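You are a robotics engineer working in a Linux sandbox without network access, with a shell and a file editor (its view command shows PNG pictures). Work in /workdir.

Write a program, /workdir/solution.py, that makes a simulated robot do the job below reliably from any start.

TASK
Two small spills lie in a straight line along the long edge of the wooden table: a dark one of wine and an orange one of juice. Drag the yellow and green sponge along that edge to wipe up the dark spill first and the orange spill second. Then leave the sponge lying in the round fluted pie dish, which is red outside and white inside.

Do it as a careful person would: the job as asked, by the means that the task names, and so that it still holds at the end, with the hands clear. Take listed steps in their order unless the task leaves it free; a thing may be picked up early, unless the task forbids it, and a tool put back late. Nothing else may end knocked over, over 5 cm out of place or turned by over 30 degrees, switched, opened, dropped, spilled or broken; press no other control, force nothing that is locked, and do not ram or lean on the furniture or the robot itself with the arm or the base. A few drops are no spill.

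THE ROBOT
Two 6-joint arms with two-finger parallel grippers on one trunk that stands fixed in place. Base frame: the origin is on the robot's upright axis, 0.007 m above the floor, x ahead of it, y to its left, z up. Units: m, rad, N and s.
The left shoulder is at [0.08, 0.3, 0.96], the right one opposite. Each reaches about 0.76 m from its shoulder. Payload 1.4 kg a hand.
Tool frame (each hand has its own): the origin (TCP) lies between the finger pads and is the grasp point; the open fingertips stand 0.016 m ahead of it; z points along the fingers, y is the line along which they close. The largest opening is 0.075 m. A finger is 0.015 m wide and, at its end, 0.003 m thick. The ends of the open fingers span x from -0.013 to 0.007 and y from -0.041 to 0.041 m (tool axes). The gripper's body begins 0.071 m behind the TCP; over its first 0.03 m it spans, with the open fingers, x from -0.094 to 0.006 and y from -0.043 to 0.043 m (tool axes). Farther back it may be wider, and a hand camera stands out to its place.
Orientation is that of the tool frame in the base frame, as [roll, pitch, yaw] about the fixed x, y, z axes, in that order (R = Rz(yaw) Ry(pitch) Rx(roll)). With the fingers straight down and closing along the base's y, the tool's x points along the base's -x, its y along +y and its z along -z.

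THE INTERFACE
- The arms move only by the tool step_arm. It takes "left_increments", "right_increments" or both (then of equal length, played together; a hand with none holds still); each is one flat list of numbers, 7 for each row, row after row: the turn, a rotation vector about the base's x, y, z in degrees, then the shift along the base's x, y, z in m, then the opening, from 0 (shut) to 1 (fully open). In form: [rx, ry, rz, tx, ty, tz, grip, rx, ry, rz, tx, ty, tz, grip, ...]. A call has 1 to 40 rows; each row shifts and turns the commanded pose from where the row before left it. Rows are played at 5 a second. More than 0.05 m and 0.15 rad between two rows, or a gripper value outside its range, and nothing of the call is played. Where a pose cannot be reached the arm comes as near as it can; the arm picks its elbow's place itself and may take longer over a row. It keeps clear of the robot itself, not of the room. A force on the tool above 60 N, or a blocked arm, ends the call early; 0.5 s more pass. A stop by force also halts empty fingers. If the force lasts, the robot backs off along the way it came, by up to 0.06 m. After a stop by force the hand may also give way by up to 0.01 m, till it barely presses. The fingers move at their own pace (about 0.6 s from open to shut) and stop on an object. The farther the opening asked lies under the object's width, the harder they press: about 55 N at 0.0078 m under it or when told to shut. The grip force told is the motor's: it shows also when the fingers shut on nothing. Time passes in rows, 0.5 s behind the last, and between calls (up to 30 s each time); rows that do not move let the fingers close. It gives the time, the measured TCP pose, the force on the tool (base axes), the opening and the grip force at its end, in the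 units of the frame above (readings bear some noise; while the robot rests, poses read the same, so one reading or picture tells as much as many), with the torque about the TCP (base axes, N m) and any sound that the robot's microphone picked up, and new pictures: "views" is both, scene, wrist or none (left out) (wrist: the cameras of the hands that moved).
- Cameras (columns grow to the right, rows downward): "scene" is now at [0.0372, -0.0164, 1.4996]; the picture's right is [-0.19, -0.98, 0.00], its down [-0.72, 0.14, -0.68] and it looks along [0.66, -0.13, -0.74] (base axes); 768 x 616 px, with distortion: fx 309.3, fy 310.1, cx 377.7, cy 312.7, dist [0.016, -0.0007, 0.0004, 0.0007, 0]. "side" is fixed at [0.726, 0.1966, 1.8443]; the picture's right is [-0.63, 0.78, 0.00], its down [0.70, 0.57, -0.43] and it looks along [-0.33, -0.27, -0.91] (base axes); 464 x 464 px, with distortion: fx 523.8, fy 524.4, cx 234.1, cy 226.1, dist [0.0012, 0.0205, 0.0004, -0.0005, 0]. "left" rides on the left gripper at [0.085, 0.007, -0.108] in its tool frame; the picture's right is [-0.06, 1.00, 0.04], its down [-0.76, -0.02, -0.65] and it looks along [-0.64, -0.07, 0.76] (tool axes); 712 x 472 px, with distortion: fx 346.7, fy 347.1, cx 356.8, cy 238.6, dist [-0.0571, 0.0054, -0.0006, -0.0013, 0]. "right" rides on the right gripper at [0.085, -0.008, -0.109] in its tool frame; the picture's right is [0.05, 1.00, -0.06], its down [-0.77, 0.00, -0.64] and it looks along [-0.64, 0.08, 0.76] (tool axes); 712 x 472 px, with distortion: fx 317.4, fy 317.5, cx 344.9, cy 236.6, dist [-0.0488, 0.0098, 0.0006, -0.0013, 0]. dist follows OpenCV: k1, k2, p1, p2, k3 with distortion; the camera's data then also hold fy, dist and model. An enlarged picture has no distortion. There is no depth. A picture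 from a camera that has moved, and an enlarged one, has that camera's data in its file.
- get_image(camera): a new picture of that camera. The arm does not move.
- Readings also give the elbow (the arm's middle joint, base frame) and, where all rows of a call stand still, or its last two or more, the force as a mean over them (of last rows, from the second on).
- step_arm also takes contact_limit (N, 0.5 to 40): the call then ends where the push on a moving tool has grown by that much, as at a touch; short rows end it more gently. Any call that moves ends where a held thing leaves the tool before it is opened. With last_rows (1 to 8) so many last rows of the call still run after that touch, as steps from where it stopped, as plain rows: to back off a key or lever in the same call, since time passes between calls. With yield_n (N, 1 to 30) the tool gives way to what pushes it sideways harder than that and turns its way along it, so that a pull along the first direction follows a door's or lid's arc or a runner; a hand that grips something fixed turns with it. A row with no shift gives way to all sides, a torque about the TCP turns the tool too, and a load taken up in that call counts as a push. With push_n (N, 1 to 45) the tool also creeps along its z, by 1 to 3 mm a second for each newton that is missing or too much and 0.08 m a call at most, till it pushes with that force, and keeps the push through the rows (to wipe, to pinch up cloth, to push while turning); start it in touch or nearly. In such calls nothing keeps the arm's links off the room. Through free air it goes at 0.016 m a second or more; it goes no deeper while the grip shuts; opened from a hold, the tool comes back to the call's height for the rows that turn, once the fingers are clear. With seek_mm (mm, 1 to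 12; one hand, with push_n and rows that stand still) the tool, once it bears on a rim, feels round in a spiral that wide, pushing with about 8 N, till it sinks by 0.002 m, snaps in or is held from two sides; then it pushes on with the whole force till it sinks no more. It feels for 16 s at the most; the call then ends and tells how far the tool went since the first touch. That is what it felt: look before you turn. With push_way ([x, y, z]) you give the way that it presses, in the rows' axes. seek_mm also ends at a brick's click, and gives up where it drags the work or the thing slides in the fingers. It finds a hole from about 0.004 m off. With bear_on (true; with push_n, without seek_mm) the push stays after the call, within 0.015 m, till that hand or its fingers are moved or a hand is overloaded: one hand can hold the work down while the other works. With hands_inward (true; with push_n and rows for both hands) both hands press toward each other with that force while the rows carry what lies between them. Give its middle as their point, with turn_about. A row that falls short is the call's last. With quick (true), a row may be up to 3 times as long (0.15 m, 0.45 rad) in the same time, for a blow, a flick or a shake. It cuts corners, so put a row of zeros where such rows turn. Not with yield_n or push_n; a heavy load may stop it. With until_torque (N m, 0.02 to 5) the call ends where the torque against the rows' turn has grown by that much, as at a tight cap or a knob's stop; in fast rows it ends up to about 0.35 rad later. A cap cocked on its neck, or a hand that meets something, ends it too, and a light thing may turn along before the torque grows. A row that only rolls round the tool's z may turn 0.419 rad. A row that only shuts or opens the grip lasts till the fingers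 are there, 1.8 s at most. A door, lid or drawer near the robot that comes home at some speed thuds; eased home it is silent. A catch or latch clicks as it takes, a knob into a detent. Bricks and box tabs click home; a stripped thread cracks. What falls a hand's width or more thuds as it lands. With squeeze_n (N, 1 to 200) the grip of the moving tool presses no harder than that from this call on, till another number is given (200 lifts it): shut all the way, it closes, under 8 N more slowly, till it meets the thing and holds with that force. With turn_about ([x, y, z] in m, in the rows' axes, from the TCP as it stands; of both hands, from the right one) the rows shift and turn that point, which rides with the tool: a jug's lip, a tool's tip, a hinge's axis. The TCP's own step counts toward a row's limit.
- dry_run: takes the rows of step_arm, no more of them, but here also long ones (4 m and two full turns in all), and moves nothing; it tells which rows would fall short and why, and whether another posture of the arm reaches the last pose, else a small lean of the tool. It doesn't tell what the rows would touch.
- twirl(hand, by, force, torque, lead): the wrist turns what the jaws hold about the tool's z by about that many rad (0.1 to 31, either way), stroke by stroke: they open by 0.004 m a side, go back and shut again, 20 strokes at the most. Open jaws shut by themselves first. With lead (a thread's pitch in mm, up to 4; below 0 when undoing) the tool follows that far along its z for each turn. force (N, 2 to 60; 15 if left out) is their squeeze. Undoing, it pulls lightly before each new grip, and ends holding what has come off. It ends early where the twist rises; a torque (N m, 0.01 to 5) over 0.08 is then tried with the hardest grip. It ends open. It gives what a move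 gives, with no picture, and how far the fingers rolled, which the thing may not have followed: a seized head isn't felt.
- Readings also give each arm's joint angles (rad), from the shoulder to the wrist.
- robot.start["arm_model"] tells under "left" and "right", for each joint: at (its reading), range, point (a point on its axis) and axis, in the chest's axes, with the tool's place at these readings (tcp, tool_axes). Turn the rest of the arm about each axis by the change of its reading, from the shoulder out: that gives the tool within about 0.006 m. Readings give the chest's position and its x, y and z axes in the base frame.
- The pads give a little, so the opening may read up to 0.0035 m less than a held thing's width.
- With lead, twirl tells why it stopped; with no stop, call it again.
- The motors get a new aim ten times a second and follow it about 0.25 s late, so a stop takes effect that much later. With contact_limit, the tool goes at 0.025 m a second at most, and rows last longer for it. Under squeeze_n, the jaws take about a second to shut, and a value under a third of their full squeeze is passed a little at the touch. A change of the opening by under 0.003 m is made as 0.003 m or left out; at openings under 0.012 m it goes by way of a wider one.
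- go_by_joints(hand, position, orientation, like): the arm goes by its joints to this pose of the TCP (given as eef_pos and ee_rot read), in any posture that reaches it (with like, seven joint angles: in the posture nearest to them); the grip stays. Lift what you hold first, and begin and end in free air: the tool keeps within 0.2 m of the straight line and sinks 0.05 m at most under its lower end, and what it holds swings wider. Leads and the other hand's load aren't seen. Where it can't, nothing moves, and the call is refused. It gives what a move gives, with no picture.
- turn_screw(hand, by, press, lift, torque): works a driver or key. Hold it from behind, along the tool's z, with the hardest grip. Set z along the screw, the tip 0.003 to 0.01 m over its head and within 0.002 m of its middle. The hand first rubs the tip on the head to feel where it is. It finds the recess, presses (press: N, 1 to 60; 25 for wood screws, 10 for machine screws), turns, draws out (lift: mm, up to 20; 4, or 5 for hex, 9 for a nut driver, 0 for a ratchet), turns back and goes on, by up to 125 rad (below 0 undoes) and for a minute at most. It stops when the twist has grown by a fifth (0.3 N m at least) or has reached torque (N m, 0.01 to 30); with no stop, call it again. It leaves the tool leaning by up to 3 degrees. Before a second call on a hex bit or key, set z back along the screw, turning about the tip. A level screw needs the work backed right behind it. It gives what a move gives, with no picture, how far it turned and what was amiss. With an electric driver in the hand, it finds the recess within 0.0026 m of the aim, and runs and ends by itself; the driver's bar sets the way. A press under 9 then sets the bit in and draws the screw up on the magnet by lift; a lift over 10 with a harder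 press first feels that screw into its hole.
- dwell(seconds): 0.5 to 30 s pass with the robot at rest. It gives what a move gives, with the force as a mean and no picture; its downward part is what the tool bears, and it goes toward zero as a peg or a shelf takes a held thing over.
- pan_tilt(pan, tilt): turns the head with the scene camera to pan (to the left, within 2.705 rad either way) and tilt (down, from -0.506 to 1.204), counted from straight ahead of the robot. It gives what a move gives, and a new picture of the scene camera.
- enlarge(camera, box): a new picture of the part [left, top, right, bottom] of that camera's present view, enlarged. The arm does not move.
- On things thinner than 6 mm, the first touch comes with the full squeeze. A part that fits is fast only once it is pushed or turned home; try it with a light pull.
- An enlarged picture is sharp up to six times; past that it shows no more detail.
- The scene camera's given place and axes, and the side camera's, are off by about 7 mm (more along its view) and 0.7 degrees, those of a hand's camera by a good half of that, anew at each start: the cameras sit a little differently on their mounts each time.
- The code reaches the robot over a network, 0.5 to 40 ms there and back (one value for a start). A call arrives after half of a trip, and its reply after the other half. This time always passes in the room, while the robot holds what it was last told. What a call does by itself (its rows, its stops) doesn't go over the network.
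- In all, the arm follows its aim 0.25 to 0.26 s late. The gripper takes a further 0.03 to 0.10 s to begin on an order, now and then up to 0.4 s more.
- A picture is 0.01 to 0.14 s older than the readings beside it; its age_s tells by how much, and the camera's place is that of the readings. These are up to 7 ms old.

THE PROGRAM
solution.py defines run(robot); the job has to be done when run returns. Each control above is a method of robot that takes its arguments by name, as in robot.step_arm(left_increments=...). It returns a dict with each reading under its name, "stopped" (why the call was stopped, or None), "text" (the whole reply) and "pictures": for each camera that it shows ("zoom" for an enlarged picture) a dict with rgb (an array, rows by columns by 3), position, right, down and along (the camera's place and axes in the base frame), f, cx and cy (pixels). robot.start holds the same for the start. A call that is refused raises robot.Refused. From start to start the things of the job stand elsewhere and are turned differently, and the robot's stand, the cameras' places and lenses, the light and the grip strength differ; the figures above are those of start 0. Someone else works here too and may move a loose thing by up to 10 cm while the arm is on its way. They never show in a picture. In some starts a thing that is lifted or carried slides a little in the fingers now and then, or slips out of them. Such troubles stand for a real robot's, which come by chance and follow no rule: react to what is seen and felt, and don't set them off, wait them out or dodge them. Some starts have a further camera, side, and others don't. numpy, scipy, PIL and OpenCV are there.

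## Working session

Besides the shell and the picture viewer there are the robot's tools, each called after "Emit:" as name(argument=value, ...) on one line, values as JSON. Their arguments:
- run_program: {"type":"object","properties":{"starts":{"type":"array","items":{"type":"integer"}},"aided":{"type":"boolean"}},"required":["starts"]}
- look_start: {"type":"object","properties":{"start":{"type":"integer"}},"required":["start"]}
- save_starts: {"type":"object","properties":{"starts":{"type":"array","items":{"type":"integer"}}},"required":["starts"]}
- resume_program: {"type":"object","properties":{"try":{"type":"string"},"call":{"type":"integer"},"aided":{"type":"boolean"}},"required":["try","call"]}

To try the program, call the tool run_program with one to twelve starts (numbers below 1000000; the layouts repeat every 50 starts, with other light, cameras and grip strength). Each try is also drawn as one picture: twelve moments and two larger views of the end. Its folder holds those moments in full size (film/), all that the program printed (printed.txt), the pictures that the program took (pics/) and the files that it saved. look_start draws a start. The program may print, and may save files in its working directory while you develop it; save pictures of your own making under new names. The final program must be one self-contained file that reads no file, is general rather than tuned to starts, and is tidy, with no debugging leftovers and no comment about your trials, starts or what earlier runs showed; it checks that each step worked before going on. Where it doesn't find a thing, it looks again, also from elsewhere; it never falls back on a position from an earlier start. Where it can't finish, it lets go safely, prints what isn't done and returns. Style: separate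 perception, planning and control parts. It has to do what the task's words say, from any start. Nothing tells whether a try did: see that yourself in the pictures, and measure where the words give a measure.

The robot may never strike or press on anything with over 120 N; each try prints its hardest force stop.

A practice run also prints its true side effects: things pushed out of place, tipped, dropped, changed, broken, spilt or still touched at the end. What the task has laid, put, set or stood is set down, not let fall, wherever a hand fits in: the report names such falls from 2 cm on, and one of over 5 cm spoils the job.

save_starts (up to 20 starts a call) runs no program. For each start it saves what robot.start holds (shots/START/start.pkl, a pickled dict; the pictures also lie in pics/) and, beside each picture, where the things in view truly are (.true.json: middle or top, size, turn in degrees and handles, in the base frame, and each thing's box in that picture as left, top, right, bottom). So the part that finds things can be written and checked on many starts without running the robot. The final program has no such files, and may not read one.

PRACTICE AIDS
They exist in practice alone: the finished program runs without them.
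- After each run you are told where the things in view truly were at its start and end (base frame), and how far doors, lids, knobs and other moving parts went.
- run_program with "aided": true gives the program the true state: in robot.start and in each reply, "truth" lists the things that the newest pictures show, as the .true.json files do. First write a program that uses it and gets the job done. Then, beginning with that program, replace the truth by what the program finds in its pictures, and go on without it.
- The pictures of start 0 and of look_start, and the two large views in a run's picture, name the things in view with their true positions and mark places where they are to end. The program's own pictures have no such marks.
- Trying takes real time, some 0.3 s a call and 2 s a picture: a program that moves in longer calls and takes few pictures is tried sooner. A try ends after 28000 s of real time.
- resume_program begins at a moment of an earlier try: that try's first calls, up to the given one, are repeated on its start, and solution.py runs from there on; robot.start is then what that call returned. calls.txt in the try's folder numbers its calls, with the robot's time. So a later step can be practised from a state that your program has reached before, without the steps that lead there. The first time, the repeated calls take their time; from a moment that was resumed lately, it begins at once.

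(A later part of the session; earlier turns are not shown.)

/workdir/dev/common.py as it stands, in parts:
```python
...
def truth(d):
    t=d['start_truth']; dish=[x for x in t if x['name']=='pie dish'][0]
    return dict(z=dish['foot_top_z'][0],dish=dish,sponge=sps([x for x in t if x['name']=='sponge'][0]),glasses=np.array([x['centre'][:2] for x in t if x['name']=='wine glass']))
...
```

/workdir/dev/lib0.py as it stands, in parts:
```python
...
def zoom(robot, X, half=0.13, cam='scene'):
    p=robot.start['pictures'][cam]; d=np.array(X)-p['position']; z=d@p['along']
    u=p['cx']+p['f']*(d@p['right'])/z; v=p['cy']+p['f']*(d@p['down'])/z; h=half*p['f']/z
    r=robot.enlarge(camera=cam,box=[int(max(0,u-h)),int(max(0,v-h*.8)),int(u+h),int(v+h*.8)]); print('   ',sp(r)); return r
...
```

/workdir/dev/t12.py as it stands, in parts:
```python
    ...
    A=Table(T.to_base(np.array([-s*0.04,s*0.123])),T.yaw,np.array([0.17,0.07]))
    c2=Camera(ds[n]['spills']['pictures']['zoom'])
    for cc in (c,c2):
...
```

```bash
cd /workdir && cp -r src src_old && cat > src/a_model.py <<'E'
"""Wipe up the wine spill, then the juice spill, and leave the sponge in the pie dish.

The head camera maps the table, and a hand camera guides each hand onto the sponge. The sponge
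is carried between the fingers; where it is too far away for that, it is dragged under the shut
fingertips. To change hands or holds, it is set down on the table.

Parts: models, perception, planning, control, and the job that joins them. Poses are 4 x 4
matrices in the base frame; most functions take whole arrays of them. The sponge's frame lies in
the middle of its underside, with x along its length.
"""
from dataclasses import dataclass, field, replace
from itertools import product

import cv2
import numpy as np
from scipy import ndimage, optimize
from scipy.spatial import ConvexHull
from scipy.spatial.transform import Rotation

# ======================================================================================
# Models
# ======================================================================================

UP = np.array([0.0, 0.0, 1.0])
WORKTOP_HEIGHT = 0.90                      # first guess only; a hand camera measures it
SPONGE = np.array([0.090, 0.060, 0.031])   # length, width, height
SCOURER = 0.008                            # thickness of the green layer
DISH_HEIGHT, DISH_FLOOR, DISH_WALL = 0.046, 0.008, 0.028
GLASS_RADIUS, GLASS_HEIGHT, WINE_LEVEL = 0.040, 0.105, 0.022

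HANDS = ("left", "right")
SIDE = {"left": 1.0, "right": -1.0}
ARM_BASE = {hand: np.array([0.06, 0.3 * SIDE[hand], 0.96]) for hand in HANDS}
SHOULDER, UPPER_ARM, FOREARM, WRIST_LINK, ELBOW_CRANK = 0.02, 0.264, 0.2522, 0.074, 0.24
WRIST_IN_TOOL = np.array([-0.0442, 0.0, -0.1662])
# Joints: swing, shoulder, elbow, wrist pitch, wrist yaw, roll.
JOINT_LOW = np.array([-1.45, -0.90, 0.24, -1.536, -1.536, -2.059])
JOINT_HIGH = np.array([1.45, 2.059, 2.75, 1.536, 1.536, 2.059])
JOINT_STIFFNESS = np.array([80.0, 80.0, 80.0, 10.0, 10.0, 10.0])
FULL_OPENING = 0.075


class Setback(Exception):
    """A step did not work; the job looks again and plans anew."""


def length(vectors):
    return np.sqrt(np.einsum("...i,...i", vectors, vectors))


def heading(angle):
    """Level unit vectors that point along the given angles."""
    angle = np.asarray(angle, float)
    return np.stack([np.cos(angle), np.sin(angle), np.zeros_like(angle)], -1)


def compass(count):
    return np.arange(count) * 2 * np.pi / count


def at_height(points, height):
    points = np.asarray(points, float)[..., :2]
    return np.concatenate([points, np.broadcast_to(height, points.shape[:-1])[..., None]], -1)


def turn(axis, angle):
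    """Rotation matrices about a coordinate axis, one for each angle."""
    angle = np.asarray(angle, float)
    i, j = {"x": (1, 2), "y": (2, 0), "z": (0, 1)}[axis]
    matrix = np.tile(np.eye(3), angle.shape + (1, 1))
    matrix[..., i, i] = matrix[..., j, j] = np.cos(angle)
    matrix[..., j, i] = np.sin(angle)
    matrix[..., i, j] = -np.sin(angle)
    return matrix


def frame(position, axes):
    pose = np.tile(np.eye(4), np.broadcast_shapes(np.shape(position)[:-1], axes.shape[:-2]) + (1, 1))
    pose[..., :3, 3], pose[..., :3, :3] = position, axes
    return pose


def place_of(pose):
    return pose[..., :3, 3]


def axes_of(pose):
    return pose[..., :3, :3]


def yaw_of(pose):
    return np.arctan2(pose[..., 1, 0], pose[..., 0, 0])


def shifted(pose, shift):
    return frame(place_of(pose) + shift, axes_of(pose))


def lying(centre, height, yaw):
    return frame(at_height(centre, height), turn("z", yaw))


def carried(pose, points):
    """Points (n, 3) of a pose's own frame, in the base frame."""
    return place_of(pose)[..., None, :] + points @ np.swapaxes(axes_of(pose), -1, -2)


def difference(start, end):
    """The shift and the rotation vector that lead from one pose to another."""
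    shift, change = place_of(end) - place_of(start), axes_of(end) @ np.swapaxes(axes_of(start), -1, -2)
    return shift, Rotation.from_matrix(change.reshape(-1, 3, 3)).as_rotvec().reshape(shift.shape)


def travel(start, end):
    """How far the hand has to go between two poses, with turns counted in."""
    shift, spin = difference(start, end)
    return np.hypot(length(shift), 0.15 * length(spin))


def between(start, end, count):
    """So many evenly spaced poses after the start, up to the end."""
    shift, spin = (part[..., None, :] * np.linspace(1 / count, 1, count)[:, None] for part in difference(start, end))
    change = Rotation.from_rotvec(spin.reshape(-1, 3)).as_matrix().reshape(spin.shape + (3,))
    return frame(place_of(start)[..., None, :] + shift, change @ axes_of(start)[..., None, :, :])


def tool_axes(azimuth, lean, roll=0.0):
    """Fingers down, leaning towards the azimuth, then rolled about their own length (degrees)."""
    return turn("z", np.radians(azimuth)) @ turn("y", np.radians(180 - lean)) @ turn("z", np.radians(roll))


def arm_chain(hand, joints):
    """Shoulder, elbow, wrist pitch joint, wrist centre, and the tool's pose."""
    swing, shoulder, elbow, pitch, yaw, roll = np.moveaxis(joints, -1, 0)
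    out = heading(swing)
    points = [ARM_BASE[hand] + SHOULDER * out]
    slope = shoulder + elbow + pitch
    for size, angle in ((UPPER_ARM, shoulder), (FOREARM, shoulder + elbow - ELBOW_CRANK), (WRIST_LINK, slope)):
        points.append(points[-1] + size * (np.sin(angle)[..., None] * out + np.cos(angle)[..., None] * UP))
    axes = turn("z", swing) @ turn("y", slope) @ turn("x", -yaw) @ turn("z", roll)
    return (*points, frame(points[-1] - axes @ WRIST_IN_TOOL, axes))


def tool_pose(hand, joints):
    return arm_chain(hand, joints)[-1]


def solve_joints(hand, tool):
    """Joint angles for tool poses, and the reach (m) that each pose leaves to spare."""
    wrist = place_of(tool) + axes_of(tool) @ WRIST_IN_TOOL - ARM_BASE[hand]
    swing = np.arctan2(wrist[..., 1], wrist[..., 0])
    local = turn("z", -swing) @ axes_of(tool)
    slope = np.arctan2(local[..., 0, 2], local[..., 2, 2]) % (2 * np.pi)
    yaw = np.arcsin(np.clip(local[..., 1, 2], -1, 1))
    local = turn("y", -slope) @ local
    roll = np.arctan2(-local[..., 0, 1], local[..., 0, 0])
    out = length(wrist[..., :2]) - SHOULDER - WRIST_LINK * np.sin(slope)
    rise = wrist[..., 2] - WRIST_LINK * np.cos(slope)
    span = np.hypot(out, rise)
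    bend = np.arccos(np.clip((span ** 2 - UPPER_ARM ** 2 - FOREARM ** 2) / (2 * UPPER_ARM * FOREARM), -1, 1))
    shoulder = np.arctan2(out, rise) - np.arctan2(FOREARM * np.sin(bend), UPPER_ARM + FOREARM * np.cos(bend))
    elbow = bend + ELBOW_CRANK
    joints = np.stack([swing, shoulder, elbow, slope - shoulder - elbow, yaw, roll], -1)
    play = np.minimum(joints - JOINT_LOW, JOINT_HIGH - joints)
    play[..., 2] = JOINT_HIGH[2] - elbow
    return joints, np.minimum(UPPER_ARM + FOREARM - span, 0.15 * play.min(-1))


def hand_spheres(opening):
    """Spheres (x, y, z, radius in the tool frame) that outline fingers, body and camera."""
    spheres = [(-0.044, 0, -0.115, 0.032), (-0.044, 0, -0.145, 0.032), (-0.078, 0, -0.105, 0.02),
               (0.093, 0, -0.120, 0.019)]
    spheres += [(x, 0, -0.121, 0.008) for x in (0.0, 0.03, 0.06)]
    for side in (-1, 1):
        spheres += [(x, side * 0.032, -0.084, 0.014) for x in (-0.004, -0.044, -0.083)]
        finger = ((0.005, 0.014, 0.002), (-0.008, 0.014, 0.002), (0.003, -0.012, 0.005), (-0.028, -0.012, 0.005),
                  (0.0, -0.036, 0.009), (-0.05, -0.036, 0.009), (-0.004, -0.062, 0.013),
                  (-0.044, -0.062, 0.013), (-0.082, -0.066, 0.013))
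        spheres += [(x, side * (opening / 2 + radius), z, radius) for x, z, radius in finger]
    return np.array(spheres)


def arm_spheres(hand, joints, opening):
    """Centres (..., n, 3) and radii (n) of spheres that outline hand, wrist and forearm."""
    _, elbow, pitch, wrist, tool = arm_chain(hand, joints)
    motor = np.cross(wrist - pitch, heading(joints[..., 0] + np.pi / 2)) / WRIST_LINK
    links = [wrist, wrist + 0.055 * motor, (wrist + pitch) / 2]
    links += [pitch + share * (elbow - pitch) for share in np.linspace(0, 1, 6)]
    spheres = hand_spheres(opening)
    return (np.concatenate([carried(tool, spheres[:, :3]), np.stack(links, -2)], -2),
            np.r_[spheres[:, 3], [0.04] * len(links)])


def sponge_points(bottom=0.0, margin=0.0):
    """The corners of the sponge's rounded block from a height upward, in its own frame."""
    rounding = 0.007
    ways = heading(compass(12) + np.pi / 12)[:, :2]
    rim = np.sign(ways) * (SPONGE[:2] / 2 - rounding) + (rounding + margin) * ways
    return np.r_[at_height(rim, bottom), at_height(rim, SPONGE[2])]


@dataclass
class Rectangle:
    centre: np.ndarray
    yaw: float           # of the long sides
    half: np.ndarray     # half length, half width

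    def to_local(self, points):
        return (points[..., :2] - self.centre) @ turn("z", self.yaw)[:2, :2]

    def to_base(self, local):
        return self.centre + local @ turn("z", self.yaw)[:2, :2].T

    def inside(self, points):
        """How far the points lie inside the outline."""
        depth = self.half - np.abs(self.to_local(points))
        return np.minimum(depth[..., 0], depth[..., 1])

    def grown(self, margin):
        return replace(self, half=self.half + margin)

    def corners(self, height):
        return at_height(self.to_base(self.half * np.array([[1, 1], [-1, 1], [-1, -1], [1, -1]])), height)


@dataclass
class Dish:
    centre: np.ndarray
    radius: float

    def holds(self, sponge):
        return length(place_of(sponge)[:2] - self.centre) < self.radius - DISH_WALL - SPONGE[1] / 3


@dataclass
class Spill:
    name: str
    area: Rectangle      # as first seen; its x runs along the table's edge, from wine to juice
    colour: np.ndarray   # its departure from the wood
    wet: Rectangle       # what is left of it, in the area's own frame


@dataclass
class Scene:
    table: Rectangle = None
    height: float = WORKTOP_HEIGHT
    dish: Dish = None
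    sponge: np.ndarray = None
    glasses: list = field(default_factory=list)
    spills: list = None  # those still to be wiped, in their order
E
python3 - <<'E'
s=open('/workdir/src_old/b_perc.py').read()
a=s.index('def robot_mask'); b=s.index('class TopView')
s=s[:a]+'''class Sight(Camera):
    pass


'''+s[b:]
E
cat > src/b_perc.py <<'E'


# ======================================================================================
# Perception
# ======================================================================================

class Picture:
    """A picture, the lens model that it was taken with, and a mask of what is to be ignored."""

    def __init__(self, data, shift=0.0):
        self.rgb = np.ascontiguousarray(data["rgb"], np.uint8)
        self.hidden = np.zeros(self.rgb.shape[:2], np.uint8)
        self.size = np.array(self.rgb.shape[1::-1])
        self.position = np.array(data["position"], float) + shift
        self.axes = Rotation.from_matrix(np.array([data["right"], data["down"], data["along"]], float).T).as_matrix()
        self.focal = np.array([data["f"], data.get("fy", data["f"])], float)
        self.middle = np.array([data["cx"], data["cy"]], float)
        self.lens = np.array(data.get("dist", np.zeros(5)), float)

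    def project(self, points):
        local = (points - self.position) @ self.axes
        depth = np.maximum(local[..., 2], 0.3 * length(local[..., :2]) + 1e-6)
        x, y = local[..., 0] / depth, local[..., 1] / depth
        k1, k2, p1, p2, k3 = self.lens
        r2 = np.minimum(x * x + y * y, 3.0)
        gain = 1 + r2 * (k1 + r2 * (k2 + r2 * k3))
        bent = np.stack([x * gain + 2 * p1 * x * y + p2 * (r2 + 2 * x * x),
                         y * gain + 2 * p2 * x * y + p1 * (r2 + 2 * y * y)], -1)
        return bent * self.focal + self.middle

    def on_level(self, pixels, height):
        """Where the pixels' rays meet a level plane."""
        bent = (np.asarray(pixels, float).reshape(-1, 1, 2) - self.middle) / self.focal
        rays = at_height(cv2.undistortPoints(bent, np.eye(3), self.lens)[:, 0], 1.0) @ self.axes.T
        return self.position + rays * ((height - self.position[2]) / np.minimum(rays[:, 2:], -1e-3))

    def cover(self, *shapes):
        """The pixels covered by convex shapes, each given as a set of points."""
        mask = np.zeros_like(self.hidden)
        for shape in shapes:
            cv2.fillConvexPoly(mask, cv2.convexHull(self.project(shape).round().astype(np.int32)), 1)
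        return mask

    def hide_spheres(self, centres, radii):
        circle = heading(compass(16))[:, :2]
        self.hidden |= self.cover(*(centre + radius * circle @ np.linalg.svd([centre - self.position])[2][1:]
                                    for centre, radius in zip(centres, radii)))

    def hide_vessel(self, centre, foot, rim):
        """Ignore a round vessel; its foot and its rim are each a (radius, height)."""
        circle = heading(compass(24))[:, :2]
        self.hidden |= self.cover(np.concatenate([at_height(centre + radius * circle, z) for radius, z in (foot, rim)]))


class TopView:
    """A picture redrawn from straight above, on a level rectangle."""

    def __init__(self, picture, area, height, step):
        self.step = step
        along, across = (np.arange(-half, half, step) for half in area.half)
        self.points = area.to_base(np.stack(np.meshgrid(along, across), -1))
        pixels = picture.project(at_height(self.points, height)).astype(np.float32)
        self.rgb = cv2.remap(picture.rgb, pixels, None, cv2.INTER_LINEAR)
        self.seen = cv2.remap(1 - picture.hidden, pixels, None, cv2.INTER_NEAREST) > 0


def hsv(rgb):
    """Hue in degrees (-60 to 300), saturation and value (0 to 1)."""
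    smooth = cv2.GaussianBlur(rgb.astype(np.float32) / 255, (0, 0), 1.0)
    hue, saturation, value = cv2.split(cv2.cvtColor(smooth, cv2.COLOR_RGB2HSV))
    return (hue + 60) % 360 - 60, saturation, value


def linear_colours(rgb):
    return cv2.split(cv2.GaussianBlur((rgb.astype(np.float32) / 255) ** 2.2, (0, 0), 0.8))


def morph(mask, operation, radius):
    kernel = cv2.getStructuringElement(cv2.MORPH_ELLIPSE, (2 * radius + 1, 2 * radius + 1))
    return cv2.morphologyEx(mask.astype(np.uint8), operation, kernel) > 0


def blobs(mask, least):
    """The connected parts of a mask with at least so many pixels, largest first."""
    _, labels, stats, _ = cv2.connectedComponentsWithStats(mask.astype(np.uint8))
    areas = stats[1:, cv2.CC_STAT_AREA]
    return [labels == i + 1 for i in np.argsort(-areas) if areas[i] >= least]


def outline(mask, seen):
    """Rows and columns round the largest part of a mask, without those next to the unseen."""
    contours = cv2.findContours(mask.astype(np.uint8), cv2.RETR_EXTERNAL, cv2.CHAIN_APPROX_NONE)[0]
    columns, rows = max(contours, key=len)[:, 0].T
    certain = morph(np.pad(seen, 1), cv2.MORPH_ERODE, 3)[rows + 1, columns + 1]
    return rows[certain], columns[certain]


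def smallest_rectangle(points):
    centre, size, angle = cv2.minAreaRect((1000 * points).astype(np.float32))
    yaw = np.radians(angle + (90 if size[0] < size[1] else 0))
    return Rectangle(np.array(centre) / 1000, yaw % np.pi, np.sort(size)[::-1] / 2000)


def aligned_rectangle(points, yaw):
    axes = turn("z", yaw)[:2, :2]
    low, high = (points @ axes).min(0), (points @ axes).max(0)
    return Rectangle(axes @ (low + high) / 2, yaw, (high - low) / 2)


def find_table(picture, height):
    """The wooden top: the largest smooth brown patch, with each side moved onto its edge."""
    view = TopView(picture, Rectangle(np.array([0.6, 0.0]), 0.0, np.array([0.45, 0.9])), height, 0.004)
    hue, saturation, value = hsv(view.rgb)
    chroma = saturation * value
    slope = np.hypot(*np.gradient(np.log(value + 0.02)))
    wood = view.seen & (hue > -8) & (hue < 45) & (saturation > 0.3) & (slope < 0.07)
    least = round(0.08 / view.step ** 2)
    if wood.sum() < least:
        return None
    wood &= chroma > 0.55 * np.sort(chroma[wood])[-least]
    patches = blobs(morph(wood, cv2.MORPH_OPEN, 3), least)
    if not patches:
        return None
    rough = smallest_rectangle(view.points[patches[0]]).grown(np.array([0.35, 0.1]))
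    fits = [snap_to_edges(picture, replace(rough, yaw=rough.yaw + change), height)
            for change in np.radians(np.arange(-8, 8.1, 0.5))]
    table = max(fits, key=lambda fit: fit[0])[1]
    return table if table.half[0] > 1.3 * table.half[1] > 0.2 else None


def first_peak(profile):
    """Index of the first peak that is at least half as high as the highest."""
    return np.argmax((profile == ndimage.maximum_filter1d(profile, 5)) & (profile >= 0.5 * profile.max()))


def snap_to_edges(picture, area, height):
    """How sharply the brown ends at four lines within an area, and the rectangle that they make."""
    view = TopView(picture, area, height, 0.003)
    _, saturation, value = hsv(view.rgb)
    strength, sides = 0.0, []
    for axis, half in zip((1, 0), area.half):
        rise = (np.gradient(saturation * value, axis=axis) * view.seen).sum(1 - axis)
        middle = len(rise) // 2
        first, last = middle - first_peak(rise[middle::-1]), middle + first_peak(-rise[middle:])
        strength += rise[first] - rise[last]
        sides.append(np.array([first, last]) * view.step - half)
    return strength, Rectangle(area.to_base(np.mean(sides, 1)), area.yaw, np.ptp(sides, axis=1) / 2)


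def fit_circle(points):
    """Centre, radius, and which of the points lie on the circle."""
    linear = np.linalg.lstsq(np.c_[2 * points, np.ones(len(points))], length(points) ** 2, rcond=None)[0]
    guess = np.r_[linear[:2], np.sqrt(linear[2] + linear[:2] @ linear[:2])]
    fit = optimize.least_squares(lambda x: length(points - x[:2]) - x[2], guess, loss="cauchy", f_scale=0.003)
    return fit.x[:2], fit.x[2], np.abs(fit.fun) < 0.006


def find_dish(picture, table, height):
    """The pie dish: a large pale patch whose outline is a circle at the height of the rim."""
    view = TopView(picture, table.grown(0.08), height + DISH_HEIGHT, 0.002)
    pale = cv2.GaussianBlur(view.rgb[..., 1], (0, 0), 1.0)
    top = view.seen & (table.inside(view.points) > 0)
    if not top.any():
        return None
    wood, white = np.percentile(pale[top], [40, 97])
    for patch in blobs(morph(view.seen & (pale > 0.55 * wood + 0.45 * white), cv2.MORPH_OPEN, 2), 2000):
        rim = view.points[outline(patch, view.seen)]
        if len(rim) < 100:
            continue
        centre, radius, on_circle = fit_circle(rim)
        if 0.09 < radius < 0.17 and on_circle.mean() > 0.6 and on_circle.sum() * view.step > 2.2 * radius:
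            return Dish(centre, radius + 0.002)
    return None


def sponge_colours(rgb):
    """Masks of the green scourer and of the yellow foam."""
    hue, saturation, value = hsv(rgb)
    green = (hue > 72) & (hue < 185) & (saturation > 0.16) & (saturation * value > 0.03)
    yellow = (hue > 38) & (hue <= 72) & (saturation > 0.45) & (value > 0.12)
    return morph(green, cv2.MORPH_OPEN, 2), morph(yellow, cv2.MORPH_OPEN, 2)


def find_sponge(picture, table, height):
    """The sponge's pose, from the outline of its green layer."""
    view = TopView(picture, table.grown(0.04), height + SPONGE[2] - SCOURER / 2, 0.001)
    for patch in blobs(sponge_colours(view.rgb)[0] & view.seen, 3000):
        top = smallest_rectangle(view.points[patch])
        if np.abs(2 * top.half - SPONGE[:2] - 0.003).max() < 0.014 and table.inside(top.centre) > -0.01:
            return lying(top.centre, height, top.yaw)
    return None


def sponge_has_moved(picture, sponge):
    """Whether green shows beside the place where the sponge lay, or is missing on its top."""
    area = Rectangle(place_of(sponge)[:2], yaw_of(sponge), SPONGE[:2] / 2)
    view = TopView(picture, area.grown(0.05), place_of(sponge)[2] + SPONGE[2] - SCOURER / 2, 0.001)
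    green, depth = sponge_colours(view.rgb)[0], area.inside(view.points)
    return bool(blobs(view.seen & np.where(green, depth < -0.008, depth > 0.008), 150))


def fit_sponge(picture, guess):
    """The sponge's pose as a hand camera sees it: its block fitted to the outlines of its colours."""
    green, yellow = sponge_colours(picture.rgb)
    near = picture.cover(carried(guess, sponge_points(margin=0.06))) > 0
    tops = blobs(green & near, 1000)
    if not tops:
        return None
    whole = max(blobs(morph((tops[0] | yellow) & near, cv2.MORPH_CLOSE, 3), 1000),
                key=lambda patch: (patch & tops[0]).sum())
    edges = [(np.array(outline(mask, picture.hidden == 0)).T[::3, ::-1], sponge_points(bottom))
             for mask, bottom in ((tops[0], SPONGE[2] - SCOURER), (whole, 0.0))]
    if min(len(pixels) for pixels, _ in edges) < 40:
        return None
    foot = place_of(guess)[2]
    centre = picture.on_level(np.argwhere(tops[0]).mean(0)[::-1], foot + SPONGE[2] - SCOURER / 2)[0]

    def pose(x):
        return frame(at_height(centre, foot) + 0.1 * x[:3], Rotation.from_rotvec(x[3:]).as_matrix() @ axes_of(guess))

    def misfit(x):
        parts = [np.repeat(15 * x[3:5], 5)]
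        for pixels, corners in edges:
            sides = ConvexHull(picture.project(carried(pose(x), corners)), qhull_options="QJ").equations
            parts.append((pixels @ sides[:, :2].T + sides[:, 2]).max(1))
        return np.concatenate(parts)

    x = np.full(6, 1e-3)
    for scale in (10.0, 2.0):
        fit = optimize.least_squares(misfit, x, lambda x: optimize.approx_fprime(x, misfit, 1e-3),
                                     loss="cauchy", f_scale=scale, max_nfev=30)
        x = fit.x
    return pose(x) if np.median(np.abs(fit.fun)) < 3.0 else None


def wood_level(values, seen, step):
    """The median of what is seen within 0.13 m along the grain."""
    reach = round(0.13 / step)
    padded = np.pad(np.where(seen, values, np.inf), ((0, 0), (reach, reach)), constant_values=np.inf)
    windows = np.sort(np.lib.stride_tricks.sliding_window_view(padded, 2 * reach + 1, axis=1)[..., ::3], -1)
    level = np.take_along_axis(windows, np.isfinite(windows).sum(-1, keepdims=True) // 2, -1)[..., 0]
    return np.where(np.isfinite(level), level, values)


def find_glasses(picture, scene):
    """The centres of the glasses, from the dark red discs of the wine in them."""
    level = scene.height + WINE_LEVEL
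    view = TopView(picture, scene.table, level, 0.002)
    behind = picture.position[:2] + (view.points - picture.position[:2]) * (
        (picture.position[2] - scene.height) / (picture.position[2] - level))
    seen = view.seen & (scene.table.inside(behind) > 0.006)
    red, green, _ = linear_colours(view.rgb)
    wood = np.sqrt(wood_level(green, seen, view.step) * np.median(green[seen]))
    wine = morph(seen & (green < 0.3 * wood) & (red > 1.3 * green), cv2.MORPH_OPEN, 1)
    disc = cv2.getStructuringElement(cv2.MORPH_ELLIPSE, (33, 33))
    bare, filled, in_view = (cv2.filter2D(mask.astype(float), -1, disc / disc.sum(), borderType=cv2.BORDER_CONSTANT)
                             for mask in (wine, morph(wine, cv2.MORPH_CLOSE, 10), view.seen))
    share = cv2.GaussianBlur(bare, (0, 0), 1.5) * (filled > 0.63)
    share[length(view.points - scene.dish.centre) < scene.dish.radius + 0.025] = 0
    unseen = view.points[in_view < 0.85]
    centres = [old for old in scene.glasses if length(unseen - old).min() < 2 * view.step]
    while True:
        for centre in centres:
            share[length(view.points - centre) < 1.8 * GLASS_RADIUS] = 0
        if not share.any():
            return centres
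        centres.append(view.points[np.unravel_index(share.argmax(), share.shape)])


class Stains:
    """How far each spot of the top departs from the wood, in warmth and in yellowness.

    Both are differences between colour channels, so that the white sheen drops out, and both
    are given in units of the wood's own scatter.
    """

    def __init__(self, picture, scene, wet_areas):
        self.view = view = TopView(picture, scene.table.grown(-0.01), scene.height, 0.002)
        red, green, blue = linear_colours(view.rgb)
        dry = view.seen.copy()
        for area in wet_areas:
            dry &= area.inside(view.points) < -0.005
        warm, yellow = (wood_level(channel - blue, dry, view.step) for channel in (red, green))
        warm = np.maximum(warm, 1e-3)
        warmth = (red - blue) / warm
        colour = np.stack([warmth - 1, (green - blue - yellow * warmth) / warm], -1)
        self.colour = colour / (1.48 * np.median(np.abs(colour[dry]), 0) + 1e-4)
        purity = (red - blue) / (red + 1e-3)
        self.grey = purity < 0.75 * np.median(purity[dry])

    def trace(self, allowed, tints):
        """Points round the most sharply bounded patch of one of the tints, centred on an allowed spot."""
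        view = self.view
        centres = 2 * np.argwhere((allowed & view.seen)[::2, ::2])
        spokes = heading(compass(24))[:, None, :2] * np.arange(0.008, 0.05, view.step)[:, None]
        cells = (centres[:, None, None] + spokes / view.step).round().astype(int)
        rows, columns = np.moveaxis(np.clip(cells, 0, np.array(view.seen.shape) - 1), -1, 0)
        seen = view.seen[rows, columns]
        best, points = 2.6, None
        for tint in heading(np.radians(tints))[:, :2]:
            profile = (self.colour @ tint)[rows, columns]
            drop = (profile[..., :-3] - profile[..., 3:]) * (seen[..., :-3] & seen[..., 3:])
            sharpness = np.sort(drop.max(-1), -1)[:, 3:12].mean(-1)
            if sharpness.max(initial=0) > best:
                i = sharpness.argmax()
                rim = np.arange(24), drop[i].argmax(-1) + 2
                best, points = sharpness[i], view.points[rows[i][rim], columns[i][rim]]
        return points

    def describe(self, name, points, yaw):
        area = aligned_rectangle(points, yaw)
        colour = np.median(self.colour[length(self.view.points - points.mean(0)) < 0.012], 0)
        return Spill(name, area, colour, Rectangle(np.zeros(2), 0.0, area.half))

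    def shows(self, spill):
        return self.view.seen[length(spill.area.to_local(self.view.points) / spill.area.half) < 1].mean() > 0.85

    def remains(self, spill):
        """The rectangle round what is left of a spill, in the frame of its area; None if it is gone."""
        contrast = length(spill.colour)
        wet = self.view.seen & (spill.area.inside(self.view.points) > -0.012)
        wet &= length(self.colour - spill.colour) < 0.6 * contrast + 1.0
        wet &= self.colour @ spill.colour / contrast > max(0.55 * contrast, 3.5)
        if spill.name == "wine":
            wet &= self.grey
        patches = blobs(morph(wet, cv2.MORPH_OPEN, 1), 10)
        if not patches:
            return None
        return aligned_rectangle(spill.area.to_local(self.view.points[np.any(patches, 0)]), 0.0)


def find_spills(picture, scene):
    """The dark spill, and the orange one that lies in line with it along the table."""
    stains = Stains(picture, scene, [])
    wine = stains.trace(stains.grey & (stains.colour[..., 0] < -6), [180])
    if wine is None:
        return None
    area = aligned_rectangle(wine, scene.table.yaw)
    stains = Stains(picture, scene, [area])
    along, across = np.moveaxis(np.abs(area.to_local(stains.view.points)), -1, 0)
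    juice = stains.trace((across < 0.025) & (along > 0.08) & (along < 0.35), np.arange(-90, 91, 30))
    if juice is None:
        return None
    yaw = area.yaw + (np.pi if area.to_local(juice.mean(0))[0] < 0 else 0.0)
    return [stains.describe("wine", wine, yaw), stains.describe("juice", juice, yaw)]


class Eyes:
    """Takes the pictures and keeps the scene up to date."""

    HEAD_TURNS = ((0.0, 0.8), (0.35, 0.9), (-0.35, 0.9), (0.0, 0.6))

    def __init__(self, rig):
        self.rig = rig
        self.scene = Scene()
        self.shift = np.zeros(3)   # brings the head camera into line with the hand that last measured
        self.overview = None

    def viewpoint(self):
        return np.array(self.overview["position"]) + self.shift

    def prepare(self, data):
        picture = Picture(data)
        for hand in HANDS:
            centres, radii = self.rig.spheres(hand)
            picture.hide_spheres(centres, radii + 0.018)
        picture.position += self.shift
        return picture

    def close_up(self):
        """A new picture of the table, enlarged to fill it."""
        scene, overview = self.scene, Picture(self.overview, self.shift)
        area = scene.table.grown(0.03)
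        pixels = overview.project(np.r_[area.corners(scene.height), area.corners(scene.height + DISH_HEIGHT)])
        box = np.clip([pixels.min(0), pixels.max(0)], 0, overview.size).astype(int)
        return self.prepare(self.rig.robot.enlarge(camera="scene", box=box.ravel().tolist())["pictures"]["zoom"])

    def survey(self):
        """With the arms out of the way, find everything; turn the head if something is missing."""
        robot, scene = self.rig.robot, self.scene
        for direction in (None, *self.HEAD_TURNS):
            if direction or scene.table is None:
                reply = robot.pan_tilt(pan=direction[0], tilt=direction[1]) if direction else robot.get_image(camera="scene")
                self.overview = reply["pictures"]["scene"]
                scene.table = find_table(self.prepare(self.overview), scene.height)
            missing = self.find_all(self.close_up()) if scene.table else "table"
            if not missing:
                return
        raise Setback(f"the {missing} could not be found")

    def find_all(self, picture):
        """Fill in the scene; returns the name of what is missing, if anything."""
        scene = self.scene
        scene.dish = find_dish(picture, scene.table, scene.height)
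        if scene.dish is None:
            return "pie dish"
        scene.sponge = find_sponge(picture, scene.table, scene.height)
        if scene.sponge is not None and scene.dish.holds(scene.sponge):
            scene.sponge = find_sponge(picture, scene.table, scene.height + DISH_FLOOR)
        if scene.sponge is None:
            return "sponge"
        picture.hidden |= picture.cover(carried(scene.sponge, sponge_points(margin=0.006)))
        self.update_glasses(picture)
        if scene.spills is None:
            scene.spills = find_spills(picture, scene)
        else:
            self.update_spills(picture)
        return "spills" if scene.spills is None else None

    def glance(self):
        """Update whatever the arms leave in view; returns the picture."""
        scene, picture = self.scene, self.close_up()
        dish = find_dish(picture, scene.table, scene.height)
        if dish and abs(dish.radius - scene.dish.radius) < 0.006:
            scene.dish = dish
        self.update_glasses(picture)
        return picture

    def update_glasses(self, picture):
        scene, top = self.scene, self.scene.height
        dish = scene.dish
        picture.hide_vessel(dish.centre, (dish.radius - 0.01, top), (dish.radius + 0.004, top + DISH_HEIGHT))
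        scene.glasses = find_glasses(picture, scene)
        for glass in scene.glasses:
            picture.hide_vessel(glass, (GLASS_RADIUS, top), (GLASS_RADIUS + 0.008, top + GLASS_HEIGHT))

    def update_spills(self, picture):
        """See what is left of the spill that is due; returns whether its place is in view."""
        spills = self.scene.spills
        if not spills:
            return True
        stains = Stains(picture, self.scene, [spill.area for spill in spills])
        if not stains.shows(spills[0]):
            return False
        spills[0].wet = stains.remains(spills[0])
        if spills[0].wet is None:
            print(f"The {spills.pop(0).name} spill is wiped up.")
        return True

    def measure_sponge(self, hand, expected):
        """The sponge's pose by the hand's camera, in the terms of that hand's readings."""
        picture = Picture(self.rig.robot.get_image(camera=hand)["pictures"][hand])
        tool, spheres = self.rig.pose(hand), hand_spheres(self.rig.width(hand))
        fingers = spheres[spheres[:, 2] > -0.05]
        picture.hidden |= morph(picture.cover(*(carried(tool, fingers[side * fingers[:, 1] > 0, :3])
                                                for side in (-1, 1))), cv2.MORPH_DILATE, 14)
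        seen = fit_sponge(picture, expected)
        if seen is None:
            return None
        # The sponge lies level, so any tilt that shows is an error in the hand's reading.
        tilt = Rotation.from_rotvec(np.cross(axes_of(seen)[:, 2], UP))
        place = place_of(tool) + tilt.apply(place_of(seen) - place_of(tool))
        return lying(place, place[2], yaw_of(seen))

    def align(self, measured):
        """Move the whole scene so that the sponge comes to lie where a hand camera has measured it."""
        scene, eye = self.scene, self.viewpoint()
        old, new = place_of(scene.sponge), place_of(measured)
        scale = (eye[2] - new[2] - SPONGE[2]) / (eye[2] - old[2] - SPONGE[2])

        def moved(point):
            return new[:2] + scale * (point[:2] - old[:2])

        for thing in (scene.table, scene.dish, *(spill.area for spill in scene.spills)):
            thing.centre = moved(thing.centre)
        scene.glasses = [moved(glass) for glass in scene.glasses]
        scene.height += new[2] - old[2]
        self.shift[:2] += moved(eye) - eye[:2]
        scene.sponge = measured
E
```

```text
(no output)
```

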